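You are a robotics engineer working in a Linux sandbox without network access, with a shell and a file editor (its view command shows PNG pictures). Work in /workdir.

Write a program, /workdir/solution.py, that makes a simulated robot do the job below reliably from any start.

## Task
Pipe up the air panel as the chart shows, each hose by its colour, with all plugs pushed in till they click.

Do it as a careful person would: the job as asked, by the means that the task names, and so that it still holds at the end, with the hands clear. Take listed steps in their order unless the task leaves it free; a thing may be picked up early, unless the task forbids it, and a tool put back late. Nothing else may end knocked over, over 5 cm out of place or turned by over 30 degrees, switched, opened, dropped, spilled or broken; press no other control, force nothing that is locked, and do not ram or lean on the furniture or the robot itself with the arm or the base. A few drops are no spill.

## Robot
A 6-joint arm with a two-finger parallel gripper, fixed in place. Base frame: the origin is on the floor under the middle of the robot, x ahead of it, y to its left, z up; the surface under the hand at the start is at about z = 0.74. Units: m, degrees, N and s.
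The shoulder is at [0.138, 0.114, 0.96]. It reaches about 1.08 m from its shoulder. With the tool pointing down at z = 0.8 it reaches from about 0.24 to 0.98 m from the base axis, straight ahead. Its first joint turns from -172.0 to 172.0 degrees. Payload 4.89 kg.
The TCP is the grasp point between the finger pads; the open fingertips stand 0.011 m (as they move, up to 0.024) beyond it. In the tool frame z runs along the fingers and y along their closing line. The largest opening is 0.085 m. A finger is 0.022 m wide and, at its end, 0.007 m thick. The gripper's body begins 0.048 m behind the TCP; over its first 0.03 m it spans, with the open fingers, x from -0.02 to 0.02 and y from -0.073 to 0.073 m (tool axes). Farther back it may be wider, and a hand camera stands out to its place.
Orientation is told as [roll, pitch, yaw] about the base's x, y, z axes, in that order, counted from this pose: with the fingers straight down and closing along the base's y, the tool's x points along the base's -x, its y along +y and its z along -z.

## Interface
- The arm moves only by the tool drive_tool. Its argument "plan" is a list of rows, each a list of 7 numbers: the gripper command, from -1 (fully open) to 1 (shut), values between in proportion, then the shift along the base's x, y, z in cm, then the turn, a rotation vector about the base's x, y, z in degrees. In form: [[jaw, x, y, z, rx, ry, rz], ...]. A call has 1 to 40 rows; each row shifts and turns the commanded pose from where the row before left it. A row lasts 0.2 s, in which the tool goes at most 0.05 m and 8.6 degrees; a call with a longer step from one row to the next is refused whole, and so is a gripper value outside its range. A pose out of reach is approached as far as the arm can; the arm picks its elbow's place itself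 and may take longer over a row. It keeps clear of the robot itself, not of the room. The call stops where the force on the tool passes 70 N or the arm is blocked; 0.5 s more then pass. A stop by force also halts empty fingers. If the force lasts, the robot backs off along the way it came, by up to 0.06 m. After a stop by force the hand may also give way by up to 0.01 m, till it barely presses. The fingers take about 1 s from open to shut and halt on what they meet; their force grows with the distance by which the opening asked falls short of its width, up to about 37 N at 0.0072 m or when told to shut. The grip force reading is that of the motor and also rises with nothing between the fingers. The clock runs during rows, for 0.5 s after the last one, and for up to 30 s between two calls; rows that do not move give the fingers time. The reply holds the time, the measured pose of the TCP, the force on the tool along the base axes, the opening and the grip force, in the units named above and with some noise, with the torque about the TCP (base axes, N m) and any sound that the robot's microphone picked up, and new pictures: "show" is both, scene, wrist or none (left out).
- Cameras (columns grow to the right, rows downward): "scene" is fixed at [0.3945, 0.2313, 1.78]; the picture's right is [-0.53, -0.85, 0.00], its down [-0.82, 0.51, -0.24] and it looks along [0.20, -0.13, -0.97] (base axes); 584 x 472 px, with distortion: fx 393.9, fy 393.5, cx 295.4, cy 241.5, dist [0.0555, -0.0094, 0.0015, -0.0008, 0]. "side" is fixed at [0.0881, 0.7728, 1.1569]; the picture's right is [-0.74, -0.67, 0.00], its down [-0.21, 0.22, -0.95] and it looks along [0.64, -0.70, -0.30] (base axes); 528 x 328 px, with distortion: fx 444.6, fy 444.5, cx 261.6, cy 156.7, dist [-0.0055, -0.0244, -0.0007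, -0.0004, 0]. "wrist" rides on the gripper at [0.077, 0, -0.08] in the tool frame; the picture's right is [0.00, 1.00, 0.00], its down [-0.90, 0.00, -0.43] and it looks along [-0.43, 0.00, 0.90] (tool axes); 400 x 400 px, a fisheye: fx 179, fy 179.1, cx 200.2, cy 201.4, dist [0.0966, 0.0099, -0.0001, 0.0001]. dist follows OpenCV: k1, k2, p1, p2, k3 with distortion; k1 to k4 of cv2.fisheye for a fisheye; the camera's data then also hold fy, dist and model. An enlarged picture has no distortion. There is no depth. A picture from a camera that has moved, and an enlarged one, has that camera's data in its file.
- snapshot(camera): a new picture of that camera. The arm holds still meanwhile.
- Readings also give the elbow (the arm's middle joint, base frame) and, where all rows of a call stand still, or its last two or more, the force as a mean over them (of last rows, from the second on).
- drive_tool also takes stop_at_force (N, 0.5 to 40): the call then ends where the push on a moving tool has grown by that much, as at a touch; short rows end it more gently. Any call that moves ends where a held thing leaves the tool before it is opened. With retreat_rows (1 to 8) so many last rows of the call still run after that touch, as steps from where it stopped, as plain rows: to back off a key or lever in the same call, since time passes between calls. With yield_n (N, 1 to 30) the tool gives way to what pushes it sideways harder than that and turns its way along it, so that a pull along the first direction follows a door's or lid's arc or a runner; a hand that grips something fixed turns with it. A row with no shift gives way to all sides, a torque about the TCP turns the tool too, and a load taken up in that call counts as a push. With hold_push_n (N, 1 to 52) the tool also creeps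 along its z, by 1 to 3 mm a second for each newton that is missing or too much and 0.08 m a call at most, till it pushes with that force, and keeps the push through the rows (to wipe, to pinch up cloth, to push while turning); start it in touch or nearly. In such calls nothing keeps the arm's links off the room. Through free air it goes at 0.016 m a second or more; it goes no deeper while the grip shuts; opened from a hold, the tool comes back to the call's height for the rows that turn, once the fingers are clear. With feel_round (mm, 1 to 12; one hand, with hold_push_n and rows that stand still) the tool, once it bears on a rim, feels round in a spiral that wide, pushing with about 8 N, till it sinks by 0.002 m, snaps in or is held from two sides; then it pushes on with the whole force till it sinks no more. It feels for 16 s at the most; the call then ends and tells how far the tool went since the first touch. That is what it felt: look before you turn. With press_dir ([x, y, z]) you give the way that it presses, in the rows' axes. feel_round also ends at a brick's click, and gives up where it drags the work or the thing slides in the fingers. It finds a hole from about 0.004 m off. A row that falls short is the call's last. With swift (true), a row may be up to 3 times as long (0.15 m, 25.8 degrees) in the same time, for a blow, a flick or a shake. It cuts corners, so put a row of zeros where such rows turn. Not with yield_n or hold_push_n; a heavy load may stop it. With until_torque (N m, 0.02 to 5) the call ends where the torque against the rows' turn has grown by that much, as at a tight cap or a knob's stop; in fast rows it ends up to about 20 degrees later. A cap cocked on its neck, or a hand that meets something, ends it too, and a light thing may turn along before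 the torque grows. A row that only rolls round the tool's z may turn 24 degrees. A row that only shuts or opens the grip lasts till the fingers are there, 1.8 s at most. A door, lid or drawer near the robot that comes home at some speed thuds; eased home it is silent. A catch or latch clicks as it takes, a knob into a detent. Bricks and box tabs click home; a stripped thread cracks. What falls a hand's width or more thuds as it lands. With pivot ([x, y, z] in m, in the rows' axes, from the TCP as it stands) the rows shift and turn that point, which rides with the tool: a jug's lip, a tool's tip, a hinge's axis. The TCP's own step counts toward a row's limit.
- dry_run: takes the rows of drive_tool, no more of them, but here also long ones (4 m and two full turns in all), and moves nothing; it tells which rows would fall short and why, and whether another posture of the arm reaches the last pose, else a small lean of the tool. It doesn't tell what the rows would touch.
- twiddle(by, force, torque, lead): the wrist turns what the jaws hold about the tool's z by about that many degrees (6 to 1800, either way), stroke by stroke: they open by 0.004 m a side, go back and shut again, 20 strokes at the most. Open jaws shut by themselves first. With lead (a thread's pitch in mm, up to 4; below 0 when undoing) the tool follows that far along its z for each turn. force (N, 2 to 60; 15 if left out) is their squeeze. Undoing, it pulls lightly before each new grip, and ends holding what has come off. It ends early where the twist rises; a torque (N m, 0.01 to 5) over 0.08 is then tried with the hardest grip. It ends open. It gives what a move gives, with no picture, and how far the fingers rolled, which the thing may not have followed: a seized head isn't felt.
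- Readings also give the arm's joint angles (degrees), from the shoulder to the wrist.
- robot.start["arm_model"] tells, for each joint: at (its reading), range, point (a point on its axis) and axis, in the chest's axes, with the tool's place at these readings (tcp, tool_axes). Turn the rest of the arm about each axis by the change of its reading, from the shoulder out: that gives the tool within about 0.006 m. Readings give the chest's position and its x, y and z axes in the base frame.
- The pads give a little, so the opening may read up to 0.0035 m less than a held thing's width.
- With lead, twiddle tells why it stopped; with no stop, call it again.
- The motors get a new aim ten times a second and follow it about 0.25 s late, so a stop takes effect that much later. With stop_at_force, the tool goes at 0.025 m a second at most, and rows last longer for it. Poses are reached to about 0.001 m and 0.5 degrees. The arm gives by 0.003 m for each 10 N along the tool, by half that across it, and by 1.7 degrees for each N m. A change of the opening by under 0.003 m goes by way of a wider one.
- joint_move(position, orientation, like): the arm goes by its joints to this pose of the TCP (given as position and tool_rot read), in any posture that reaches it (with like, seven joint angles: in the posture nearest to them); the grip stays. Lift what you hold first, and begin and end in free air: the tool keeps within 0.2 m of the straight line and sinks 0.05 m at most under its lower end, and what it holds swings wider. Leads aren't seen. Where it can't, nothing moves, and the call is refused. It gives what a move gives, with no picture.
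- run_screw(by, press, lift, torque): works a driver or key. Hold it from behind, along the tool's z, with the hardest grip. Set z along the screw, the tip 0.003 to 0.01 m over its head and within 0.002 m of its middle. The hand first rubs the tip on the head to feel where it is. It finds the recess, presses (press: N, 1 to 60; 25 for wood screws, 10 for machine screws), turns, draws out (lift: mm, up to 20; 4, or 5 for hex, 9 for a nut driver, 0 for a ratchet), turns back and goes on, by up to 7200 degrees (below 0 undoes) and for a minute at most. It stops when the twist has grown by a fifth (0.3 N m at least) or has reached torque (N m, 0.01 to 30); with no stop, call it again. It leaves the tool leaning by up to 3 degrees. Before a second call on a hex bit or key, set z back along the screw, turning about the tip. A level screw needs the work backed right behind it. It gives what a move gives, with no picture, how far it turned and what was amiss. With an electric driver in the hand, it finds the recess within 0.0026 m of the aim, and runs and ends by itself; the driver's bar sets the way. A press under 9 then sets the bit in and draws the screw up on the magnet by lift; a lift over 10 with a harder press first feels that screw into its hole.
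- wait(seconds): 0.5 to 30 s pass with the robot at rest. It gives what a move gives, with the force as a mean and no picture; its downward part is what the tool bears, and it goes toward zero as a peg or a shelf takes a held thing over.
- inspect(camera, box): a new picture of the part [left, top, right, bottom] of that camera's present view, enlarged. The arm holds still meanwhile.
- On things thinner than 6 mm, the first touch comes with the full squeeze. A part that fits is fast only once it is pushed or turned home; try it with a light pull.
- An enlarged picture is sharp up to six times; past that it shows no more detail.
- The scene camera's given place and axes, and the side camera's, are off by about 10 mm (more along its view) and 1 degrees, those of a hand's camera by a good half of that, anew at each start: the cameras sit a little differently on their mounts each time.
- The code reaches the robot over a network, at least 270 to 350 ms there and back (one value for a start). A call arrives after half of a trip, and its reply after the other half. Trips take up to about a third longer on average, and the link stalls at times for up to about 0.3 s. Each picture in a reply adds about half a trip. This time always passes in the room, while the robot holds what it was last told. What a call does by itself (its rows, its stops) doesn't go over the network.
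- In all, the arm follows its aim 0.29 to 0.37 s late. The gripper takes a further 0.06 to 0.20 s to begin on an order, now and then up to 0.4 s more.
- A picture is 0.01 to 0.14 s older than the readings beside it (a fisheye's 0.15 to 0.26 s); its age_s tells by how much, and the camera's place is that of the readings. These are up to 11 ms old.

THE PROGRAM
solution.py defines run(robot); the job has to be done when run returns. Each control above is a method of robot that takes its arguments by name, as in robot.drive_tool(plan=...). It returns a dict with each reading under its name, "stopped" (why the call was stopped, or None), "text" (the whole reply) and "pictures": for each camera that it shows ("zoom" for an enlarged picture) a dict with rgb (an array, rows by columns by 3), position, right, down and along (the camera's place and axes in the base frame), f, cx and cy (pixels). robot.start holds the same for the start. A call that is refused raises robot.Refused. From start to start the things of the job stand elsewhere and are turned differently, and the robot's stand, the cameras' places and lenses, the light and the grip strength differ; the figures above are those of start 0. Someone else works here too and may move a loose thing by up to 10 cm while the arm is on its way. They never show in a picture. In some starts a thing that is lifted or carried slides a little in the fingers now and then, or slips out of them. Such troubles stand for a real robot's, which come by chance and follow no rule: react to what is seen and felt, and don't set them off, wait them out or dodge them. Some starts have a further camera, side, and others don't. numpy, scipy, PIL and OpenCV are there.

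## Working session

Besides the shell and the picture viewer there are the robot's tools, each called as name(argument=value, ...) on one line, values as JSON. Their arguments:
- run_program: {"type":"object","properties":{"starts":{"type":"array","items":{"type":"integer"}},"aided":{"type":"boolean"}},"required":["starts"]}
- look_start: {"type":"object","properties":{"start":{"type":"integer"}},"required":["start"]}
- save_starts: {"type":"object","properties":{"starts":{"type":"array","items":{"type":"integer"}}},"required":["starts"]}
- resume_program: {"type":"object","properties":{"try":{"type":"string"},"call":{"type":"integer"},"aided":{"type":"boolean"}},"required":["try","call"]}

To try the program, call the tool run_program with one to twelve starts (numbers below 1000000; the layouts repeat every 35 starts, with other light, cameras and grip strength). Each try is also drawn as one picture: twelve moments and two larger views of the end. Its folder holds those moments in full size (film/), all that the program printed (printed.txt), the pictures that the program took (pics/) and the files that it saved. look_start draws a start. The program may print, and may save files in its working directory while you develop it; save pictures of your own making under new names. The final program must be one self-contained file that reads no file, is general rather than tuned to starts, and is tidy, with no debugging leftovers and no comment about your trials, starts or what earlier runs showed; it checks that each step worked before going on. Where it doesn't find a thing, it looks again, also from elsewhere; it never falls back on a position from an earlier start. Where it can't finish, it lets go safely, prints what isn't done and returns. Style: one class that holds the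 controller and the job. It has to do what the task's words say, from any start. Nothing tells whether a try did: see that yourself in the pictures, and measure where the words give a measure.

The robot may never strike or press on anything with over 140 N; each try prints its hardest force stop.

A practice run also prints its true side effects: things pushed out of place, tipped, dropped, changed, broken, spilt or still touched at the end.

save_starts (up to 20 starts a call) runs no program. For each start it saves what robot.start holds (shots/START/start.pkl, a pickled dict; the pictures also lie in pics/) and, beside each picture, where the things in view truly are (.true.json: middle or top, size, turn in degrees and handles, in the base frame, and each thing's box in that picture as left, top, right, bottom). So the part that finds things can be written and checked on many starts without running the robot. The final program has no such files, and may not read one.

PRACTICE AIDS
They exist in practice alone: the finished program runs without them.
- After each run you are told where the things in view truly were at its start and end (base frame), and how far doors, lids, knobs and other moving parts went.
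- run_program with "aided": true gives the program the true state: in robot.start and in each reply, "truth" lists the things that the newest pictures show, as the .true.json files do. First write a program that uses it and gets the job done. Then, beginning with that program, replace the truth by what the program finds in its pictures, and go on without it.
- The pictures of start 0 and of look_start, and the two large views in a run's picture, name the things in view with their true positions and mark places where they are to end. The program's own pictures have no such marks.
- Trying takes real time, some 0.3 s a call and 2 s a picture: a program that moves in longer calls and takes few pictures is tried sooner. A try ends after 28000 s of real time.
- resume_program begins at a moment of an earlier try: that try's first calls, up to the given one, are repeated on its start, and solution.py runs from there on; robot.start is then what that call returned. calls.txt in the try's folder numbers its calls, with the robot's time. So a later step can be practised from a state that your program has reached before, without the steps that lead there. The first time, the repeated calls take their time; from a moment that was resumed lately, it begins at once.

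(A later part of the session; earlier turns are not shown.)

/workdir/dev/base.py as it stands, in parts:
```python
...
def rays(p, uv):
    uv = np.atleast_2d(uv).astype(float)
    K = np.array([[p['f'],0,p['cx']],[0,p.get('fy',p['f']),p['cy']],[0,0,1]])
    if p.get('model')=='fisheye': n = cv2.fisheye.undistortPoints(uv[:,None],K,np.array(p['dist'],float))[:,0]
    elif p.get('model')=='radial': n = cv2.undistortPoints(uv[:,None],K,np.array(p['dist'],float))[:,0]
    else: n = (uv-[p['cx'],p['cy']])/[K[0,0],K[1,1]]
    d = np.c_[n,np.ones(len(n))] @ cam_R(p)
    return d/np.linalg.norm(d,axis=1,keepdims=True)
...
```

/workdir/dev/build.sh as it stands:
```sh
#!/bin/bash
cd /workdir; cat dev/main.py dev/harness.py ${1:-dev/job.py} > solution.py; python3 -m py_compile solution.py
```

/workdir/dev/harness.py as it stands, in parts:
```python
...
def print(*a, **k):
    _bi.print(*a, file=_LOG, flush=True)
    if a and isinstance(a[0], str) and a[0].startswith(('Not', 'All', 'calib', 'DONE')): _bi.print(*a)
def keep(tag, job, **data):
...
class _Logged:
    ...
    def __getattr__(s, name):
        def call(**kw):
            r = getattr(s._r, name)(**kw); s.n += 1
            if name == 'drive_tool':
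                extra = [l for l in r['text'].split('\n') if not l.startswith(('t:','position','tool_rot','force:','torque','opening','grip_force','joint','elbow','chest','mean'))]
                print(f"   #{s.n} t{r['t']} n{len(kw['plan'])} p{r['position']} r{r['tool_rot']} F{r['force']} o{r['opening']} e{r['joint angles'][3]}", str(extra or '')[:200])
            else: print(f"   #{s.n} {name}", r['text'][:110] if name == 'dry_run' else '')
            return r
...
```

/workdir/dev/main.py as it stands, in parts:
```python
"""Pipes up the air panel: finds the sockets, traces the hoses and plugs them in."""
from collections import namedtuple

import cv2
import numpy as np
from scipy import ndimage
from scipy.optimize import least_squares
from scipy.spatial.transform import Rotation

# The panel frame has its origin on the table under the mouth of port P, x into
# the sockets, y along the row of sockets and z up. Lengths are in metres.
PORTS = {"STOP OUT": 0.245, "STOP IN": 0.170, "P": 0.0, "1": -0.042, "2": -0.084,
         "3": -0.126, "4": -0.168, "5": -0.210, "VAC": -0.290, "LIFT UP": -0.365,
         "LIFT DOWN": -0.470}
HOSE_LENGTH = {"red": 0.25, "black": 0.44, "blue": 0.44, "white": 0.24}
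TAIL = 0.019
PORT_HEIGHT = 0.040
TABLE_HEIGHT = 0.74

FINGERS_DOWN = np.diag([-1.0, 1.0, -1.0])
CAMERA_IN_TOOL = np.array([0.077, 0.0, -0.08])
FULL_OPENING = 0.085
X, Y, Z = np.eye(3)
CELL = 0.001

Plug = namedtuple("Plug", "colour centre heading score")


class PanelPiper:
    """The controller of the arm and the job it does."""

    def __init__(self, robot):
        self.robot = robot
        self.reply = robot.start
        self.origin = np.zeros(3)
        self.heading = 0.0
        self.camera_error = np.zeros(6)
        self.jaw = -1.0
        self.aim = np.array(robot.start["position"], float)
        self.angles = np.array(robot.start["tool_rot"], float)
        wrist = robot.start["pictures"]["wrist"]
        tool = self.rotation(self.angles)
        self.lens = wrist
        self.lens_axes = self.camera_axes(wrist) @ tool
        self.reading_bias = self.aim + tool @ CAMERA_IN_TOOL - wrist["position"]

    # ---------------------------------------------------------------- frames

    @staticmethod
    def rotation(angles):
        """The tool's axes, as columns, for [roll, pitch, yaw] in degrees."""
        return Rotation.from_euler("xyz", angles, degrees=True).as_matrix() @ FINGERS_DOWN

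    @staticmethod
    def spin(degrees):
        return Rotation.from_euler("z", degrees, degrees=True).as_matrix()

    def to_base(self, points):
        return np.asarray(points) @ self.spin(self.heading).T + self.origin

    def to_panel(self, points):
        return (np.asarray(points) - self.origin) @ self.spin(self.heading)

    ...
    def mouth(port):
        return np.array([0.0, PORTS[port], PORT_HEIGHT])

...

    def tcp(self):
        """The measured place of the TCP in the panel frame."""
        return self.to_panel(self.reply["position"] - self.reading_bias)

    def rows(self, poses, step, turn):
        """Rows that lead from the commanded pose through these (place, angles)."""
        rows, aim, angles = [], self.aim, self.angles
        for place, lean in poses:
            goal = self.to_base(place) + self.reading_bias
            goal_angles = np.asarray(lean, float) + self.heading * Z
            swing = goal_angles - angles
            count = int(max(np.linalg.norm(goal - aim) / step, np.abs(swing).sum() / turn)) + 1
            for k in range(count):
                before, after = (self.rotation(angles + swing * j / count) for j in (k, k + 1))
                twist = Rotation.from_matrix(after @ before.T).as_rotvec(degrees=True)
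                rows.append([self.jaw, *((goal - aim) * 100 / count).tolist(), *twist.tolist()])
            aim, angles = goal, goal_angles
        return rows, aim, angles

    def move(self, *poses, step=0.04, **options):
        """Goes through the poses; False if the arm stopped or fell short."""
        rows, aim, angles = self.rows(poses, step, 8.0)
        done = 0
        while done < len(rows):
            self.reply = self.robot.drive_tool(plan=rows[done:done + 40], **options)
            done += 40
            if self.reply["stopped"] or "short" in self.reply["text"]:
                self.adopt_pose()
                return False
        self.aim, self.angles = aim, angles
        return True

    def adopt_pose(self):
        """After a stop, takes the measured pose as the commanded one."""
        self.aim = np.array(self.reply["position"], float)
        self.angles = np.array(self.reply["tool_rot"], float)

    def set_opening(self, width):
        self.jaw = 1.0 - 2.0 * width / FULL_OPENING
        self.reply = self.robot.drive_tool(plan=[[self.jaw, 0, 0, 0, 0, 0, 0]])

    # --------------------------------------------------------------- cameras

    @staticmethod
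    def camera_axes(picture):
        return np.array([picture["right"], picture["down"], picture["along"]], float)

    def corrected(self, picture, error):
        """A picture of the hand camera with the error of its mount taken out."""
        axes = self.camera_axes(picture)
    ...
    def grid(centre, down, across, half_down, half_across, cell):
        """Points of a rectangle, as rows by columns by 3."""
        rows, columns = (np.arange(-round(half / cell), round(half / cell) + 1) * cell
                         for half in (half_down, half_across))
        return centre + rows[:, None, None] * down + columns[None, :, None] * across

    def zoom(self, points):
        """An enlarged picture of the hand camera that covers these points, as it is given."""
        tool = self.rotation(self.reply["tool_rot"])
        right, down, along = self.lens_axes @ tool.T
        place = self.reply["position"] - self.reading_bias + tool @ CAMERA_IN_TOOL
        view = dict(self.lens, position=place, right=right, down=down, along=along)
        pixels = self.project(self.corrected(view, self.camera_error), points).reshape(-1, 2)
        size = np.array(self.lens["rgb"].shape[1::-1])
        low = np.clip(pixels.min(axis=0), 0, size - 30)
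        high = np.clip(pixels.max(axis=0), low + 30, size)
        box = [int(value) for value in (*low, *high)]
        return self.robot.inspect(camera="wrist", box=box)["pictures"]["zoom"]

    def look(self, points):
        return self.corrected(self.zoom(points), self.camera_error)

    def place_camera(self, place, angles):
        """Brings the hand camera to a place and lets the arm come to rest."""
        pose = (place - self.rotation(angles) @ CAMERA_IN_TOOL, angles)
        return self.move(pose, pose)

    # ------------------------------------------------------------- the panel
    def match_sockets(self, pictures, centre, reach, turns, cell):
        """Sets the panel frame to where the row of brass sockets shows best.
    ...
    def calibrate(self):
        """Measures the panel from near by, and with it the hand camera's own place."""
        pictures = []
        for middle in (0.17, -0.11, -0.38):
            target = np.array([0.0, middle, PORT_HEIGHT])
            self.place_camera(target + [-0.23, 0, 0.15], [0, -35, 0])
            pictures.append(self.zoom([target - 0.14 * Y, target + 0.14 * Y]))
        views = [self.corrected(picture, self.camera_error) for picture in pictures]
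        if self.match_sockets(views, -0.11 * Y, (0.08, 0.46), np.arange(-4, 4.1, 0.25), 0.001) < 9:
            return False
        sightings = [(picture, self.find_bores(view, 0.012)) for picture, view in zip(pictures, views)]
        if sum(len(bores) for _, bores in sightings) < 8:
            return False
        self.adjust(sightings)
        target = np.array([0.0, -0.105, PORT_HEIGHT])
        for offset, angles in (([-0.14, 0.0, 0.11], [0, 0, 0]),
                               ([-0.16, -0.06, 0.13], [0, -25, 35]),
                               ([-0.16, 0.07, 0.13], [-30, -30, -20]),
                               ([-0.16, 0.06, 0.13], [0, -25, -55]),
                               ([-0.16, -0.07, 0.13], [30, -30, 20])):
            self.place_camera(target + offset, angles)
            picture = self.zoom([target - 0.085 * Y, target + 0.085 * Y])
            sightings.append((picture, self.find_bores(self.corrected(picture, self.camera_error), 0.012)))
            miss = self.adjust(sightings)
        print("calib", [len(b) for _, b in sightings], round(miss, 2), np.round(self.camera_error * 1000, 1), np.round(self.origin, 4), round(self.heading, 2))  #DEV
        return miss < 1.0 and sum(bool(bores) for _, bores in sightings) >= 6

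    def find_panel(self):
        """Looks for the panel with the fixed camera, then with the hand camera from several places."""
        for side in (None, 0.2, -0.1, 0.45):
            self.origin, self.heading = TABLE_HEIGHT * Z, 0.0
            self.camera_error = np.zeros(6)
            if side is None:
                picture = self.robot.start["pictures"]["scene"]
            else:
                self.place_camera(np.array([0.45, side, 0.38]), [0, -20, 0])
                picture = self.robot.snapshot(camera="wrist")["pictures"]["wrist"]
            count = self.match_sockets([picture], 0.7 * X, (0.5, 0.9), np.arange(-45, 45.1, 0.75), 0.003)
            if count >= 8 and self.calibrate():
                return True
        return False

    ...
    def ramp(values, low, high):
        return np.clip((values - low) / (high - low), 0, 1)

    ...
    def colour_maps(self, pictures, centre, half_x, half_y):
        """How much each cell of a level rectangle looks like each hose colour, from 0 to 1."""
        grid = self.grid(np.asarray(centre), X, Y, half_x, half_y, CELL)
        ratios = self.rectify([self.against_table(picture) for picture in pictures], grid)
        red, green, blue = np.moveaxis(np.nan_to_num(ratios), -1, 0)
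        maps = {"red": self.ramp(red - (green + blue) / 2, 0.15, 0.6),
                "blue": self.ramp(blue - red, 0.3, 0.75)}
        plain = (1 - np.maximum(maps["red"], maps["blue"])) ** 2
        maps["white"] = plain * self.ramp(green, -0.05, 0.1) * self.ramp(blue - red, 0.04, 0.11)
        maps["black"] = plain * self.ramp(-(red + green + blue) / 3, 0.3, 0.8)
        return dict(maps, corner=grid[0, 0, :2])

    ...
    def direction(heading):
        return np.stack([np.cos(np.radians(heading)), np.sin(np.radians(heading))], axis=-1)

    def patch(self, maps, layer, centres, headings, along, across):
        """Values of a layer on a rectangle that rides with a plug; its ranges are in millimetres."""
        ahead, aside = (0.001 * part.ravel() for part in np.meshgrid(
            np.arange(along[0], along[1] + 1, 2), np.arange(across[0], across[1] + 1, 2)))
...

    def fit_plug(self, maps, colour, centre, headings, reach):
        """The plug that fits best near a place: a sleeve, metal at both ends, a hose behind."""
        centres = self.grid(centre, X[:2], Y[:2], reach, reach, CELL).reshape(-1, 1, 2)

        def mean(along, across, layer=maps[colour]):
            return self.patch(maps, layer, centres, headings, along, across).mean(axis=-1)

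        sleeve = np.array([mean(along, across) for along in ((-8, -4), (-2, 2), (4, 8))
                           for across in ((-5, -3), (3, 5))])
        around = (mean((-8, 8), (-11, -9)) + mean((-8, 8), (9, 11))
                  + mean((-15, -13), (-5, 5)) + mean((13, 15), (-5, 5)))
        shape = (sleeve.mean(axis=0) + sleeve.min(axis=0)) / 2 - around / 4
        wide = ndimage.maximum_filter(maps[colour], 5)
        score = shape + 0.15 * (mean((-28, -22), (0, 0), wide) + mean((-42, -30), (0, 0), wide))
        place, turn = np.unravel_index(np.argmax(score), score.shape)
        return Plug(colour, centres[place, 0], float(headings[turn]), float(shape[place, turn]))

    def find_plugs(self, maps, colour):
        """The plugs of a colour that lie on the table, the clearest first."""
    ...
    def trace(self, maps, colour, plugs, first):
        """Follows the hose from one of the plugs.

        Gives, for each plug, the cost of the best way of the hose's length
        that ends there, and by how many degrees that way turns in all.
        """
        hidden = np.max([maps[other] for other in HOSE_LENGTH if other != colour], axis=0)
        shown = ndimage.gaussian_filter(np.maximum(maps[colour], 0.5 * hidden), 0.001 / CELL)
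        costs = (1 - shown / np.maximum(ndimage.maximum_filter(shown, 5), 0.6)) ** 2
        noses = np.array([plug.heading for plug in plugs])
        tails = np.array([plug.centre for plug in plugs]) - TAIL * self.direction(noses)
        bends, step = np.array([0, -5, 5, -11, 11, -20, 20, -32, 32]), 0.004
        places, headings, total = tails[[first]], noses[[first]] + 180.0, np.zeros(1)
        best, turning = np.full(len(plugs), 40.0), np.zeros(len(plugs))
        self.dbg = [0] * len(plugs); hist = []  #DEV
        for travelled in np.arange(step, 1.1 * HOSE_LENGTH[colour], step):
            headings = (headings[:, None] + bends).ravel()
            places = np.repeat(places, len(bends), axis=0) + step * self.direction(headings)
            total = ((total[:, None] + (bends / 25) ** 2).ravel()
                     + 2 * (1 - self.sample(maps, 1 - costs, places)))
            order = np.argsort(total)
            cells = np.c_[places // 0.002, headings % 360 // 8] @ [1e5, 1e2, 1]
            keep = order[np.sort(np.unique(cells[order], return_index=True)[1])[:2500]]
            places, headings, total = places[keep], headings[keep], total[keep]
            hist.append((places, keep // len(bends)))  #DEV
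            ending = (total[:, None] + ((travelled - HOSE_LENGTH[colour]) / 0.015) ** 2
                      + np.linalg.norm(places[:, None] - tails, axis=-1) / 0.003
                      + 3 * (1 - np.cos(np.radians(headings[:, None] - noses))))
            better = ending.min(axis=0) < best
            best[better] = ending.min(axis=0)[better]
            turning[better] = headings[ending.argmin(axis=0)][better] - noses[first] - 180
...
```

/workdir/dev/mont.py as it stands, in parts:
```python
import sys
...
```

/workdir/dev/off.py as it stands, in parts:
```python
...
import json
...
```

```bash
cd /workdir; grep -h "short" runs/008_start*/printed.txt | head -12; grep -h -B1 -A3 "dry_run" runs/008_start1/calls.txt | head; cat dev/base.py | head -80; python3 - <<'E'
import pickle
s=pickle.load(open('/workdir/shots/0/start.pkl','rb')); print(s['arm_model']); print(s.keys())
E
```

```text
0 would fall short: row 1 (row 1: joint 3 at its end (1 is at the shoulder); short by 0.049 m and 0.0 degrees; no clear posture reaches the last pose from here; it does with the tool turned by [21.0, -21.0, 0.0] degrees about the base axes)
25 would fall short: row 1 (row 1: joint 3 at its end (1 is at the shoulder); short by 0.098 m and 8.0 degrees; no clear posture reaches the last pose from here)
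30 would fall short: row 1 (row 1: joint 3 at its end (1 is at the shoulder); short by 0.106 m and 10.0 degrees; no clear posture reaches the last pose from here)
35 would fall short: row 1 (row 1: joint 3 at its end (1 is at the shoulder); short by 0.113 m and 12.0 degrees; no clear posture reaches the last pose from here)
40 would fall short: row 1 (row 1: joint 3 at its end (1 is at the shoulder); short by 0.12 m and 14.0 degrees; no clear posture reaches the last pose from here)
45 would fall short: row 1 (row 1: joint 3 at its end (1 is at the shoulder); short by 0.127 m and 17.0 degrees; no clear posture reaches the last pose from here)
import pickle, time
import numpy as np, cv2
from scipy.spatial.transform import Rotation as Rot

R0 = np.diag([-1.0, 1.0, -1.0])
def tool_R(rep):
    return Rot.from_euler('xyz', rep['tool_rot'], degrees=True).as_matrix() @ R0
def ori(yaw=0, pitch=0, roll=0):
    return Rot.from_euler('xyz', [roll, pitch, yaw], degrees=True).as_matrix() @ R0
def cam_R(p):
    return np.array([p['right'], p['down'], p['along']], float)
def project(p, X):
    X = np.atleast_2d(X).astype(float)
    c = (X - p['position']) @ cam_R(p).T
    fy = p.get('fy', p['f']); model = p.get('model')
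    if model == 'fisheye':
        r = np.hypot(c[:,0], c[:,1]); th = np.arctan2(r, c[:,2]); k = p['dist']
        d = th*(1+k[0]*th**2+k[1]*th**4+k[2]*th**6+k[3]*th**8)
        x = c[:,0]*d/np.maximum(r,1e-9); y = c[:,1]*d/np.maximum(r,1e-9)
    else:
        x = c[:,0]/c[:,2]; y = c[:,1]/c[:,2]
        if model == 'radial':
            k1,k2,p1,p2,k3 = p['dist']; r2=x*x+y*y; g=1+k1*r2+k2*r2**2+k3*r2**3
            x,y = x*g+2*p1*x*y+p2*(r2+2*x*x), y*g+p1*(r2+2*y*y)+2*p2*x*y
    return np.stack([p['f']*x+p['cx'], fy*y+p['cy']],1)
def rays(p, uv):
    uv = np.atleast_2d(uv).astype(float)
    K = np.array([[p['f'],0,p['cx']],[0,p.get('fy',p['f']),p['cy']],[0,0,1]])
    if p.get('model')=='fisheye': n = cv2.fisheye.undistortPoints(uv[:,None],K,np.array(p['dist'],float))[:,0]
    elif p.get('model')=='radial': n = cv2.undistortPoints(uv[:,None],K,np.array(p['dist'],float))[:,0]
    else: n = (uv-[p['cx'],p['cy']])/[K[0,0],K[1,1]]
    d = np.c_[n,np.ones(len(n))] @ cam_R(p)
    return d/np.linalg.norm(d,axis=1,keepdims=True)
def on_plane(p, uv, z):
    d = rays(p,uv); return p['position'] + d*((z-p['position'][2])/d[:,2])[:,None]

class Base:
    def __init__(s, robot):
        s.r = robot; s.last = robot.start; s.jaw = -1.0
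        s.p = np.array(robot.start['position']); s.R = tool_R(robot.start); s.log=[]
    def rows(s, p, R, step=0.045, turn=8.0):
        dp = np.array(p)-s.p; rv = Rot.from_matrix(R@s.R.T).as_rotvec(degrees=True)
        n = int(max(1,np.ceil(np.linalg.norm(dp)/step), np.ceil(np.linalg.norm(rv)/turn)))
        return [[s.jaw,*(dp*100/n),*(rv/n)]]*n
    def go(s, p, R=None, step=0.045, **kw):
        R = s.R if R is None else R
        rows = [[float(v) for v in r] for r in s.rows(p,R,step)]
        for i in range(0,len(rows),40):
            s.last = s.r.drive_tool(plan=rows[i:i+40], **kw)
            if s.last['stopped']: break
        s.p=np.array(p,float); s.R=R
        if s.last['stopped']:
            s.p=np.array(s.last['position']); s.R=tool_R(s.last)
        return s.last
    def grip(s, jaw):
        s.jaw=jaw; s.last=s.r.drive_tool(plan=[[jaw,0,0,0,0,0,0]]); return s.last
    def keep(s, tag, rep):
        s.log.append((tag,rep)); return rep
    def snap(s, cam='wrist', tag=''):
        rep=s.r.snapshot(camera=cam); s.keep(tag,dict(rep,state=dict(s.last,pictures=None))); return rep['pictures'][cam]
    def zoom(s, cam, box, tag=''):
        rep=s.r.inspect(camera=cam, box=[int(b) for b in box]); s.keep(tag,dict(rep,state=dict(s.last,pictures=None))); return rep['pictures']['zoom']
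    def save(s):
        pickle.dump(s.log, open('log.pkl','wb'))
def fixcam(p,d):
    Rc=cam_R(p); R2=Rot.from_rotvec(d[3:]).as_matrix().T@Rc
    return dict(p,position=p['position']+Rc.T@d[:3],right=R2[0],down=R2[1],along=R2[2])
def ortho(p, origin, ex, ey, w, h, res):
    u,v=np.meshgrid((np.arange(w)-(w-1)/2)*res,(np.arange(h)-(h-1)/2)*res)
    X=np.array(origin)+u.reshape(-1,1)*np.array(ex)+v.reshape(-1,1)*np.array(ey)
    uv=project(p,X).reshape(h,w,2).astype(np.float32)
    return cv2.remap(p['rgb'],uv[...,0],uv[...,1],cv2.INTER_LINEAR)
D0=np.r_[np.array([3.23,-0.62,-5.17])/1000,np.radians([-0.19,0.672,0.017])]
def jaw_for(w): return 1-2*w/0.085
def brief(r):
    extra=[l for l in r['text'].split('\n') if not l.startswith(('t:','position','tool_rot','force:','torque','opening','grip_force','joint','elbow','chest'))]
    return f"{r['t']} p{r['position']} r{r['tool_rot']} F{r['force']} T{r['torque']} o{r['opening']} g{r['grip_force']} {r['stopped'] or ''} {extra or ''}"
def look(b, X, half, tag=''):
    p=b.snap(tag=tag)
    u=project(p,X)[0]
{'at': [-34.43, -4.55, 0.0, 100.07, 95.52, 90.0, -34.42], 'range': [[-170.0, 170.0], [-95.0, 112.0], [0.0, 0.0], [2.0, 164.0], [-66.0, 273.0], [-170.0, 170.0], [-175.0, 175.0]], 'point': [[0.06, 0.0, 0.0], [0.138, 0.1138, 0.0], [0.138, 0.1138, 0.0], [0.0362, 0.0248, 0.4237], [0.358, -0.1958, 0.3859], [0.4298, -0.091, 0.3859], [0.5123, -0.1475, 0.2859]], 'axis': [[0.0, 0.0, 1.0], [0.5654, 0.8248, 0.0], [0.0, 0.0, 0.0], [0.5654, 0.8248, 0.0], [-0.5654, -0.8248, 0.0], [-0.8248, 0.5654, 0.0], [0.0, 0.0001, -1.0]], 'slides': [False, False, False, False, False, False, False], 'tcp': [0.5123, -0.1475, 0.1439], 'tool_axes': [[-1.0, 0.0002, 0.0], [0.0002, 1.0, 0.0001], [0.0, 0.0001, -1.0]]}
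dict_keys(['stopped', 'text', 't', 'position', 'tool_rot', 'force', 'torque', 'opening', 'grip_force', 'joint angles', 'elbow', 'chest position', 'chest axes', 'pictures', 'arm_model'])
```

```bash
cd /workdir/dev; cat > t16.py <<'E'
from off import *
for s in range(35):
    st=pickle.load(open(f'/workdir/shots/{s}/start.pkl','rb'))
    d=json.load(open(f'/workdir/shots/{s}/pics/000_scene.true.json'))
    if s==0: print([(t['name'],t.get('centre')) for t in d['things'] if 'hose' not in t['name']], d.keys())
    b=PanelPiper(NS(start=st)); b.origin=TABLE_HEIGHT*Z
    b.match_sockets([st['pictures']['scene']], 0.7 * X, (0.5, 0.9), np.arange(-3, 3.1, 0.75), 0.003)
    P=[np.array(t['centre']) for t in d['things'] if t['name'].endswith('plug')]
    o=b.origin; out=o+[-.0185,.245,0]
    print(s,np.round(o[:2],2),'rOUT %.2f'%np.hypot(out[0]-.06,out[1]),'rplug %.2f'%max(np.hypot(p[0]-.06,p[1]) for p in P), 'near %.3f'%max(p[0]-o[0] for p in P))
E
python3 t16.py
```

```text
[] dict_keys(['time_s', 'things'])
0 [0.8 0.2] rOUT 0.85 rplug 0.75 near -0.076
1 [0.79 0.36] rOUT 0.93 rplug 0.74 near -0.085
2 [0.8  0.35] rOUT 0.93 rplug 0.79 near -0.078
3 [0.76 0.26] rOUT 0.85 rplug 0.77 near -0.018
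4 [0.73 0.33] rOUT 0.87 rplug 0.80 near -0.016
5 [0.79 0.38] rOUT 0.94 rplug 0.81 near -0.036
6 [0.84 0.28] rOUT 0.93 rplug 0.74 near -0.103
7 [0.85 0.26] rOUT 0.92 rplug 0.74 near -0.106
8 [0.91 0.33] rOUT 1.01 rplug 0.87 near -0.066
9 [0.85 0.33] rOUT 0.96 rplug 0.82 near -0.079
10 [0.85 0.31] rOUT 0.95 rplug 0.85 near -0.067
11 [0.8  0.23] rOUT 0.86 rplug 0.75 near -0.086
12 [0.74 0.27] rOUT 0.84 rplug 0.69 near -0.046
13 [0.78 0.28] rOUT 0.88 rplug 0.78 near -0.015
14 [0.83 0.36] rOUT 0.96 rplug 0.84 near -0.064
15 [0.76 0.26] rOUT 0.84 rplug 0.70 near -0.052
16 [0.83 0.31] rOUT 0.93 rplug 0.79 near -0.074
17 [0.84 0.36] rOUT 0.97 rplug 0.85 near -0.072
18 [0.77 0.44] rOUT 0.98 rplug 0.91 near -0.032
19 [0.74 0.44] rOUT 0.96 rplug 0.75 near -0.072
20 [0.92 0.32] rOUT 1.01 rplug 0.85 near -0.079
21 [0.72 0.33] rOUT 0.86 rplug 0.76 near -0.052
22 [0.76 0.2 ] rOUT 0.81 rplug 0.69 near -0.116
23 [0.86 0.37] rOUT 1.00 rplug 0.78 near -0.097
24 [0.83 0.32] rOUT 0.94 rplug 0.83 near -0.090
25 [0.77 0.31] rOUT 0.88 rplug 0.73 near -0.039
26 [0.86 0.26] rOUT 0.93 rplug 0.83 near -0.082
27 [0.84 0.26] rOUT 0.91 rplug 0.84 near -0.051
28 [0.74 0.25] rOUT 0.82 rplug 0.71 near -0.064
29 [0.84 0.27] rOUT 0.91 rplug 0.78 near -0.061
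30 [0.74 0.4 ] rOUT 0.93 rplug 0.85 near -0.041
31 [0.88 0.36] rOUT 1.01 rplug 0.92 near -0.020
32 [0.8  0.27] rOUT 0.89 rplug 0.72 near -0.099
33 [0.79 0.33] rOUT 0.92 rplug 0.78 near -0.053
34 [0.8  0.36] rOUT 0.95 rplug 0.83 near -0.050
```

```bash
cd /workdir/dev; python3 - <<'E'
s=open('main.py').read()

# ---- header
a=s.index('"""Pipes up'); b=s.index('class PanelPiper')
s='''"""Pipes up the air panel: finds the sockets, traces the hoses and plugs them in."""
from collections import namedtuple

import cv2
import numpy as np
from scipy import ndimage
from scipy.optimize import least_squares, linear_sum_assignment
from scipy.spatial.transform import Rotation

# The panel frame has its origin on the table under the mouth of port P, x into
# the sockets, y along the row of sockets and z up. Lengths are in metres.
PORTS = {"STOP OUT": 0.245, "STOP IN": 0.170, "P": 0.0, "1": -0.042, "2": -0.084,
         "3": -0.126, "4": -0.168, "5": -0.210, "VAC": -0.290, "LIFT UP": -0.365,
         "LIFT DOWN": -0.470}
PORT_HEIGHT = 0.040
TABLE_HEIGHT = 0.74

# The chart: each hose from left to right. The red one comes fixed to the AIR unit.
CHART = {"red": [("AIR", "P")],
         "black": [("STOP OUT", "2"), ("STOP IN", "1")],
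         "blue": [("3", "LIFT DOWN"), ("5", "LIFT UP")],
         "white": [("4", "VAC")]}
HOSE_LENGTH = {"red": 0.25, "black": 0.458, "blue": 0.458, "white": 0.26}
# The long spans are closed last, so that they do not come to lie over loose plugs.
ORDER = ["STOP OUT", "STOP IN", "P", "1", "2", "LIFT DOWN", "LIFT UP", "VAC", "5", "4", "3"]
HALVES = [(("black", "red"), 0.12), (("blue", "white"), -0.31)]

# A plug, measured from the middle of its sleeve.
PLUG_RADIUS, COLLAR, NOSE, TAIL = 0.007, 0.0185, 0.028, 0.019

FINGERS_DOWN = np.diag([-1.0, 1.0, -1.0])
CAMERA_IN_TOOL = np.array([0.077, 0.0, -0.08])
FINGERTIP = 0.0244
FULL_OPENING, READY_OPENING = 0.085, 0.024
CARRY_HEIGHT = 0.068
X, Y, Z = np.eye(3)
CELL = 0.001

Plug = namedtuple("Plug", "colour centre heading score")
Grip = namedtuple("Grip", "shift depth pitch roll")


'''+s[b:]

a=s.index('        self.aim = np.array(robot.start["position"]'); b=s.index('    @staticmethod\n    def spin')
s=s[:a]+'''        self.aim, self.angles = np.zeros(3), np.zeros(3)
        self.adopt_pose()
        self.lens = robot.start["pictures"]["wrist"]
        self.lens_axes = self.camera_axes(self.lens) @ self.rotation(self.angles)
        self.reading_bias = (self.aim + self.rotation(self.angles) @ CAMERA_IN_TOOL
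                             - self.lens["position"])
        self.seated = {"AIR"}
        self.pairings = {}
        self.mishaps = []

    # ---------------------------------------------------------------- frames

    @staticmethod
    def rotation(angles):
        """The tool's axes, as columns, for [pitch, roll, yaw] in degrees, turned in that order."""
        return Rotation.from_euler("yxz", angles, degrees=True).as_matrix() @ FINGERS_DOWN

'''+s[b:]

a=s.index('    def tcp(self):'); b=s.index('    # --------------------------------------------------------------- cameras')
s=s[:a]+'''    def tcp(self):
        """The measured place of the TCP in the panel frame."""
        return self.to_panel(self.reply["position"] - self.reading_bias)

    def measured_angles(self):
        angles = Rotation.from_euler("xyz", self.reply["tool_rot"], degrees=True).as_euler("yxz", degrees=True)
        return angles - 360 * np.round((angles - self.angles) / 360)

    def adopt_pose(self):
        """Takes the measured pose as the commanded one."""
        self.aim, self.angles = np.array(self.reply["position"], float), self.measured_angles()

    def rows(self, poses, step=0.04, turn=8.0):
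        """Rows that lead from the commanded pose through these (place, angles)."""
        rows, aim, angles = [], self.aim, self.angles
        for place, lean in poses:
            goal = self.to_base(place) + self.reading_bias
            goal_angles = np.asarray(lean, float) + self.heading * Z
            swing = goal_angles - angles
            count = int(max(np.linalg.norm(goal - aim) / step, np.abs(swing).sum() / turn)) + 1
            for k in range(count):
                before, after = (self.rotation(angles + swing * j / count) for j in (k, k + 1))
                twist = Rotation.from_matrix(after @ before.T).as_rotvec(degrees=True)
                rows.append([self.jaw, *((goal - aim) * 100 / count).tolist(), *twist.tolist()])
            aim, angles = goal, goal_angles
        return rows, aim, angles

    def reaches(self, *poses):
        return "short" not in self.robot.dry_run(plan=self.rows(poses, 0.3, 40.0)[0])["text"]

    def move(self, *poses, step=0.04, **options):
        """Goes through the poses and comes to rest; False if the arm stopped or fell short."""
        rows, self.aim, self.angles = self.rows(poses, step)
        rows += [[self.jaw, 0, 0, 0, 0, 0, 0]] * 2
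        for first in range(0, len(rows), 40):
            self.reply = self.robot.drive_tool(plan=rows[first:first + 40], **options)
            if self.reply["stopped"]:
                self.adopt_pose()
                return False
        off = np.linalg.norm(self.reply["position"] - self.aim)
        if off > 0.0018 + 0.0005 * np.linalg.norm(self.reply["force"]):
            self.adopt_pose()
            return off < 0.012
        return True

    def withdrawn(self, pose, distance):
        """The pose that lies this far back along the fingers."""
        return pose[0] - distance * self.rotation(pose[1])[:, 2], pose[1]

    def present_pose(self):
        return self.to_panel(self.aim - self.reading_bias), self.angles - self.heading * Z

    def set_opening(self, width):
        self.jaw = 1.0 - 2.0 * width / FULL_OPENING
        self.reply = self.robot.drive_tool(plan=[[self.jaw, 0, 0, 0, 0, 0, 0]])

'''+s[b:]
s=s.replace('tool = self.rotation(self.reply["tool_rot"])','tool = self.rotation(self.measured_angles())')
s=s.replace('''        """Brings the hand camera to a place and lets the arm come to rest."""
        pose = (place - self.rotation(angles) @ CAMERA_IN_TOOL, angles)
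        return self.move(pose, pose)
''','''        """Brings the hand camera to a place, or as near to it as the arm reaches with ease."""
        place = place - self.rotation(angles) @ CAMERA_IN_TOOL
        inward = self.to_panel(np.array([0, 0, TABLE_HEIGHT + place[2]])) - place
        for share in (0, 0.03, 0.06, 0.1, 0.15):
            pose = (place + share * inward, angles)
            if self.reaches((pose[0] - 0.02 * inward, angles)):
                break
        return self.move(pose)
''')
s=s.replace('[0, -35, 0]','[-35, 0, 0]').replace('[0, -25, 35]','[-25, 0, 35]').replace('[0, -25, -55]','[-25, 0, -55]').replace('[30, -30, 20]','[-30, 30, 20]').replace('[0, -20, 0]','[-20, 0, 0]')

# ---- perception: plugs with a place in space
s=s.replace('''        return dict(maps, corner=grid[0, 0, :2])''','''        return dict(maps, corner=grid[0, 0, :2], level=centre[2],
                    eye=self.to_panel(pictures[0]["position"]))''')
s=s.replace('''        centres = self.grid(centre, X[:2], Y[:2], reach, reach, CELL)''','''        centres = self.grid(centre[:2], X[:2], Y[:2], reach, reach, CELL)''')
s=s.replace('''        return Plug(colour, centres[place, 0], float(headings[turn]), float(shape[place, turn]))''',
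'''        return Plug(colour, np.r_[centres[place, 0], maps["level"]], float(headings[turn]),
                    float(shape[place, turn]))''')
s=s.replace('''        tails = np.array([plug.centre for plug in plugs]) - TAIL * self.direction(noses)
''','''        rays = np.array([plug.centre - TAIL * self.spin(plug.heading) @ X for plug in plugs]) - maps["eye"]
        tails = (maps["eye"] + rays * (maps["level"] - maps["eye"][2]) / rays[:, 2:])[:, :2]
''')
s=s.replace('''            order = np.argsort(total)
            cells = np.c_[places // 0.002, headings % 360 // 8] @ [1e5, 1e2, 1]
            keep = order[np.sort(np.unique(cells[order], return_index=True)[1])[:2500]]''',
'''            order = np.argsort(total)[:np.count_nonzero(total < total.min() + 14)]
            cells = np.c_[places[order] // 0.002, headings[order] % 360 // 8] @ [1e5, 1e2, 1]
            keep = order[np.sort(np.unique(cells, return_index=True)[1])[:1500]]''')
s=s.replace("best, turning = np.full(len(plugs), 40.0)","best, turning = np.full(len(plugs), 30.0)")
s+='''
    def pair_up(self, maps, colour, ends):
        """The likely ways in which hoses join these ends, the likeliest first, and their turning.

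        What earlier looks showed counts too, where the ends are known again.
        """
        costs, turning = np.zeros((2, len(ends), len(ends)))
        for first in range(len(ends) - 1):
            cost, turned = self.trace(maps, colour, ends, first)
            costs[first, first + 1:], turning[first, first + 1:] = cost[first + 1:], turned[first + 1:]
        costs, turning = costs + costs.T, turning - turning.T
        if len(ends) == 2:
            return [(0.0, (1, 0))], turning
        places = np.array([end.centre for end in ends])
        if colour in self.pairings:
            earlier_places, earlier_costs = self.pairings[colour]
            gaps = np.linalg.norm(places[:, None] - earlier_places, axis=-1)
            now, then = linear_sum_assignment(np.minimum(gaps, 0.04))
            if np.count_nonzero(gaps[now, then] > 0.02) <= 1:
                costs = costs + earlier_costs[np.ix_(then, then)]
        self.pairings[colour] = (places, costs)
        ways = [(1, 0, 3, 2), (2, 3, 0, 1), (3, 2, 1, 0)]
        return sorted((costs[range(4), way].sum() / 2, way) for way in ways), turning

    def note_move(self, plug, place):
        """Remembers where a plug was put, so that it is known again."""
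        if plug.colour in self.pairings:
            places = self.pairings[plug.colour][0]
            places[np.linalg.norm(places - plug.centre, axis=1).argmin()] = place

    # -------------------------------------------------------------- gripping

    @staticmethod
    def hand_outline():
        """Points on the outside of the hand at its ready opening, in the tool frame."""
        heights = np.arange(0, 0.151, 0.005)
        wide = np.interp(heights, [0, 0.038, 0.05, 0.065, 0.085], [0.019, 0.026, 0.037, 0.054, 0.066])
        thick = np.interp(heights, [0.045, 0.05], [0.011, 0.02])
        points = [(a * x, b * y, height) for x, y, height in zip(thick, wide, heights)
                  for a in (-1, 0, 1) for b in (-1, -0.5, 0.5, 1)]
        points += [(x, y, 0.11) for x in (-0.06, 0.065, 0.098) for y in (-0.025, 0, 0.025)]
        return np.array(points) * [1, 1, -1] + FINGERTIP * Z

    def hand_is_clear(self, pose):
        """Whether the hand keeps off the panel and the plugs that sit in it."""
        x, y, z = (pose[0] + self.hand_outline() @ self.rotation(pose[1]).T).T
        hit = (x > 0) & (z < 0.007) | (x > 0.006) & (z < 0.082) | (x > 0.012) & (z < 0.12)
        for port, along in PORTS.items():
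            front = -0.042 if port in self.seated else -0.003
            hit |= (x > front) & (np.hypot(y - along, z - PORT_HEIGHT) < 0.012)
        return not hit.any()

    def holding_pose(self, centre, heading, grip):
        """The pose of the TCP at which the fingers have a plug in this grip."""
        angles = np.array([grip.pitch, grip.roll, heading], float)
        return self.withdrawn((centre + grip.shift * self.spin(heading) @ X, angles),
                              FINGERTIP - grip.depth)

    def wrist_heading(self, plug):
        """The plug's heading, counted so that the wrist can turn to it."""
        place = self.to_base(plug.centre)
        middle = np.degrees(np.arctan2(place[1], place[0] - 0.06)) - self.heading
        return middle + np.clip((plug.heading - middle + 180) % 360 - 180, -168, 168)

    def clutter(self, maps, plug, shift):
        """How much lies where the fingers would come down beside a plug."""
        things = np.max([maps[colour] for colour in CHART], axis=0)
        along = 1000 * shift + np.array([-12, 12])
        return sum(self.ramp(self.patch(maps, things, plug.centre[:2], plug.heading, along, across),
                             0.5, 0.9).mean() for across in ((-20, -10), (10, 20)))

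    def plan_grip(self, maps, plug, pitch):
        """The best grip on a plug that lies on the table, or None."""
        heading = self.wrist_heading(plug)
        away = 1 if np.sin(np.radians(heading)) < 0 else -1
        shifts = sorted((-0.002, 0.002, -0.006, -0.011, 0.008, -0.016, 0.014, 0.02),
                        key=lambda shift: self.clutter(maps, plug, shift) + 12 * abs(shift + 0.002))
        for shift in shifts:
            lift = 0.0046 if self.clutter(maps, plug, shift) > 0.03 else 0.001
            for lean, roll in [(lean, away * roll) for lean in {pitch: 0, 0: 0} for roll in range(0, 31, 5)]:
                low_corner = 0.014 * np.sin(np.radians(abs(roll)))
                depth = ((PLUG_RADIUS - max(lift, 0.001 + low_corner)) / np.cos(np.radians(roll))
                         - 0.011 * np.sin(np.radians(abs(lean)))) / np.cos(np.radians(lean))
                grip = Grip(shift, depth, lean, roll)
                pose = self.holding_pose(plug.centre, heading, grip)
                if depth > -0.001 and self.hand_is_clear(pose) and self.reaches(self.withdrawn(pose, 0.08), pose):
                    return grip
        return None

    def holds_plug(self):
        return self.jaw > 0.99 and 0.0105 < self.reply["opening"] < 0.0165

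    def let_go(self):
        """Opens the fingers and takes them up out of the way."""
        self.set_opening(READY_OPENING)
        self.move(self.withdrawn(self.present_pose(), 0.07))

    def pick_up(self, maps, plug, pitch):
        """Looks at a plug from near by and grips it; gives the maps, the plug and the grip."""
        grip = self.plan_grip(maps, plug, pitch)
        for _ in range(3):
            if grip is None:
                return None
            self.move(self.withdrawn(self.holding_pose(plug.centre, self.wrist_heading(plug), grip), 0.08))
            picture = self.look(self.grid(plug.centre, X, Y, 0.05, 0.05, 0.05))
            keep('hover', self, pictures=[picture], plug=tuple(plug))  #DEV
            close = self.colour_maps([picture], plug.centre, 0.06, 0.06)
            seen = self.fit_plug(close, plug.colour, plug.centre, plug.heading + np.arange(-12, 13, 2), 0.009)
            print("hover", np.round(seen.centre - plug.centre, 4), seen.heading - plug.heading, round(seen.score, 2))  #DEV
            if seen.score < 0.5:
                return None
            sight = seen.centre - close["eye"]
            plug = seen._replace(centre=seen.centre + 0.003 * (sight / sight[2] - Z)
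                                 @ np.outer(*[self.spin(seen.heading) @ X] * 2))
            grip = self.plan_grip(close, plug, pitch)
            break
        if grip is None:
            return None
        print("grip", grip)  #DEV
        pose = self.holding_pose(plug.centre, self.wrist_heading(plug), grip)
        self.move(self.withdrawn(pose, 0.06))
        if not self.move(pose, step=0.005, stop_at_force=8):
            missing = (pose[0] - self.tcp()) @ self.rotation(pose[1])[:, 2]
            grip = grip._replace(depth=grip.depth - missing)
        if grip.depth > -0.003:
            self.set_opening(0)
        if not self.holds_plug():
            self.let_go()
            return None
        return plug, grip

    def lay_down(self, maps, plug, grip):
        """Lays the plug in the hand on a free spot near by, facing the panel."""
        things = np.max([maps[colour] for colour in CHART], axis=0) > 0.5
        room = ndimage.distance_transform_edt(~things) * CELL
        spots = self.grid(np.array([-0.15, plug.centre[1]]), X[:2], Y[:2], 0.06, 0.08, 0.005).reshape(-1, 2)
        merit = (np.minimum(self.patch(maps, room, spots, 0, (-30, 30), (0, 0)).min(axis=-1), 0.03)
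                 - 0.1 * np.linalg.norm(spots - plug.centre[:2], axis=1))
        spot = np.r_[spots[merit.argmax()], PLUG_RADIUS + 0.0005]
        print("lay down", spot)  #DEV
        grip = grip._replace(roll=0)
        self.move(self.holding_pose(np.r_[spot[:2], CARRY_HEIGHT], 0, grip), step=0.03)
        self.move(self.holding_pose(spot, 0, grip), step=0.005, stop_at_force=6)
        self.note_move(plug, spot)
        self.let_go()

    # ----------------------------------------------------------- plugging in

    def lean_for(self, port):
        """The least (pitch, roll) at which the arm reaches a port with room to spare."""
        side = 1 if self.to_base(self.mouth(port))[1] > 0 else -1
        for pitch, roll in ((0, 0), (0, 15), (0, 28), (-10, 28), (-20, 28), (-28, 30)):
            grip = Grip(0, 0.004, pitch, side * roll)
            if self.reaches(self.holding_pose(self.mouth(port) + 0.005 * X + 0.04 * Z, 0, grip)):
                break
        return pitch, side * roll

    def plug_in(self, port, grip):
        """Carries the plug in the hand to a port and pushes it in; True once it has clicked."""
        def pose(back, up=0.0):
            return self.holding_pose(self.mouth(port) - back * X + up * Z, 0, grip)

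        self.move(pose(0.08, CARRY_HEIGHT - PORT_HEIGHT), pose(0.055, 0.008), step=0.03)
        for up in (0, -0.0035, 0.0035):
            self.move(pose(NOSE + 0.012, up), step=0.01)
            keep('hand', self, pictures=[self.look(self.grid(self.mouth(port) - 0.03 * X, X, Y, 0.04, 0.02, 0.01))], port=port, grip=tuple(grip), tcp=self.tcp(), up=up)  #DEV
            if not self.holds_plug():
                return False
            self.move(pose(COLLAR - 0.009, up), step=0.002, stop_at_force=17)
            if "snap" in str(self.reply.get("heard")):
                self.move((self.tcp() + 0.0 * X, self.present_pose()[1]), step=0.002)
                return True
        self.move(pose(0.08, 0.015), step=0.01)
        return False

    def connect(self, maps, plug, port):
        """Takes a plug to its port; where the grip is poor, lays it out better instead."""
        pitch, roll = self.lean_for(port) if port else (0, 0)
        held = self.pick_up(maps, plug, pitch)
        if held is None:
            self.mishaps.append(plug.centre)
            return
        plug, grip = held
        self.move(self.withdrawn(self.present_pose(), CARRY_HEIGHT - PLUG_RADIUS), step=0.02)
        fit = port and grip.pitch == pitch and grip.depth > 0.002 and -0.007 < grip.shift < 0.003
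        if fit and self.holds_plug() and self.plug_in(port, grip._replace(roll=roll)):
            self.seated.add(port)
            self.note_move(plug, self.mouth(port) - COLLAR * X)
            self.let_go()
        elif self.holds_plug():
            self.lay_down(maps, plug, grip)
        else:
            self.let_go()

    # --------------------------------------------------------------- the job

    def survey(self, middle):
        """Colour maps of one half of the table."""
        self.place_camera(np.array([-0.19, middle, 0.38]), [0, 0, 0])
        pictures = [self.look(self.grid(np.array([-0.14, middle + side, 0.0]), X, Y, 0.18, 0.18, 0.18))
                    for side in (-0.175, 0.175)]
        keep('survey', self, pictures=pictures, middle=middle, seated=set(self.seated))  #DEV
        return self.colour_maps(pictures, np.array([-0.17, middle, PLUG_RADIUS]), 0.21, 0.37)

    def options(self, maps, colour):
        """What can be done next with the hoses of a colour, as (cost, plug, port)."""
        mate = {a: b for hose in CHART[colour] for a, b in (hose, hose[::-1])}
        taken = [port for port in mate if port in self.seated]
        loose = [plug for plug in self.find_plugs(maps, colour) if plug.score > 0.5][:len(mate) - len(taken)]
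        print(colour, [(np.round(p.centre[:2], 3).tolist(), p.heading, round(p.score, 2)) for p in loose])  #DEV
        if len(loose) == 1 == len(mate) - len(taken):
            return [(0, loose[0], port) for port in mate if port not in taken]
        if len(loose) + len(taken) < len(mate):
            return []
        ends = loose + [Plug(colour, self.mouth(port) - COLLAR * X, 0.0, 1.0) for port in taken]
        ways, turning = self.pair_up(maps, colour, ends)
        print("ways", [(round(c, 1), w) for c, w in ways])  #DEV
        where = [None] * len(loose) + taken
        choices = []
        for cost, partner in ways:
            wanted = [mate.get(where[other]) for other in partner]
            if all(want in (None, port) if port else want not in taken for want, port in zip(wanted, where)):
                choices.append((cost, partner, {
                    (end, port) for end in range(len(loose)) for port in mate if port == wanted[end]
                    or not wanted[end] and not {port, mate[port]} & set(taken)}))
        least, partner, _ = choices[0]
        sure = set.intersection(*(moves for cost, _, moves in choices if cost < least + 8))
        options = [] if sure else [(20, plug, None) for plug in loose]
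        for end, port in sorted(sure):
            bend = turning[end, partner[end]] + ends[end].heading - ends[partner[end]].heading
            loop = (bend > 0) != (PORTS[port] > PORTS[mate[port]])
            options.append((2.5 * loop, loose[end], port))
        return options

    def effort(self, maps, option):
        """How far down the list an option stands."""
        cost, plug, port = option
        mishaps = sum(np.linalg.norm(plug.centre - place) < 0.015 for place in self.mishaps)
        return (cost + (ORDER.index(port) if port else 0) + 4 * mishaps
                + 20 * self.clutter(maps, plug, -0.002) - 2 * plug.centre[0])

    def work_on(self, colours, middle):
        """Does one step on a half of the panel; False if nothing is left to do there."""
        ports = {port for colour in colours for hose in CHART[colour] for port in hose}
        maps = self.survey(middle)
        if ports <= self.seated:
            return False
        options = [option for colour in colours
                   if not {port for hose in CHART[colour] for port in hose} <= self.seated
                   for option in self.options(maps, colour)]
        if options:
            _, plug, port = min(options, key=lambda option: self.effort(maps, option))
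            print("-->", plug, port)  #DEV
            self.connect(maps, plug, port)
        return True

    def pipe_up(self):
        self.set_opening(READY_OPENING)
        if not self.find_panel():
            print("Not done: the panel was not found.")
            return
        for colours, middle in HALVES:
            for _ in range(12):
                if not self.work_on(colours, middle):
                    break
        missing = [port for port in ORDER if port not in self.seated]
        print(f"Not done: {', '.join(missing)}." if missing else "All hoses are plugged in.")
'''
open('main.py','w').write(s)
E
cat > job.py <<'E'
def develop(job):
    job.pipe_up()
E
python3 - <<'E'
s=open('/workdir/dev/harness.py').read()
s=s.replace("else: print(f\"   #{s.n} {name}\", r['text'][:110] if name == 'dry_run' else '')","elif name != 'dry_run' or 'short' in r['text']: print(f\"   #{s.n} {name}\", r['text'][:110] if name == 'dry_run' else '')")
s=s.replace("('Not', 'All', 'calib', 'DONE')","('Not', 'All', 'DONE')")
open('/workdir/dev/harness.py','w').write(s)
E
./build.sh; python3 -c "
import sys; sys.path.insert(0,'/workdir/dev'); import main"
```

```text
(no output)
```

run_program(starts=[32])

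```text
start 32: the program ran to its end; ended at 493 s after 259 calls; force stops 0; side effects: none; picture: runs/010_start32/film.png
truly, at the start (base frame, m): black air hose middle [0.536, 0.492, 0.742]; black hose plug middle [0.551, 0.354, 0.747], turned -172.0 degrees; black hose plug middle [0.604, 0.372, 0.747], turned 26.0 degrees; black air hose middle [0.738, 0.466, 0.742]; black hose plug middle [0.657, 0.36, 0.747], turned -31.0 degrees; black hose plug middle [0.703, 0.329, 0.747], turned -28.0 degrees; blue air hose middle [0.633, -0.232, 0.742]; blue hose plug middle [0.569, -0.109, 0.747], turned -48.0 degrees; blue hose plug middle [0.623, -0.094, 0.747], turned -159.0 degrees; white air hose middle [0.576, 0.017, 0.743]; white hose plug middle [0.578, 0.105, 0.747], turned -82.0 degrees; white hose plug middle [0.631, 0.085, 0.747], turned -152.0 degrees; blue air hose middle [0.588, -0.104, 0.745]; blue hose plug middle [0.579, 0.032, 0.747], turned 173.0 degrees; blue hose plug middle [0.634, 0.022, 0.747], turned -179.0 degrees; red air hose middle [0.71, 0.285, 0.746]
truly, at the end (base frame, m): black air hose middle [0.661, 0.303, 0.768]; black hose plug middle [0.774, 0.233, 0.78], turned -97.0 degrees; black hose plug middle [0.773, 0.444, 0.78], turned -74.0 degrees; black air hose middle [0.67, 0.354, 0.76]; black hose plug middle [0.773, 0.191, 0.781], turned -78.0 degrees; black hose plug middle [0.774, 0.52, 0.78], turned 95.0 degrees; blue air hose middle [0.644, -0.019, 0.755]; blue hose plug middle [0.774, 0.065, 0.78], turned -91.0 degrees; blue hose plug middle [0.774, -0.09, 0.78], turned 111.0 degrees; white air hose middle [0.697, 0.045, 0.765]; white hose plug middle [0.774, 0.107, 0.78], turned 89.0 degrees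; white hose plug middle [0.774, -0.015, 0.78], turned 96.0 degrees; blue air hose middle [0.672, -0.023, 0.763]; blue hose plug middle [0.774, 0.149, 0.78], turned -84.0 degrees; blue hose plug middle [0.774, -0.195, 0.78], turned 99.0 degrees; red air hose middle [0.719, 0.312, 0.759]
All hoses are plugged in.
```

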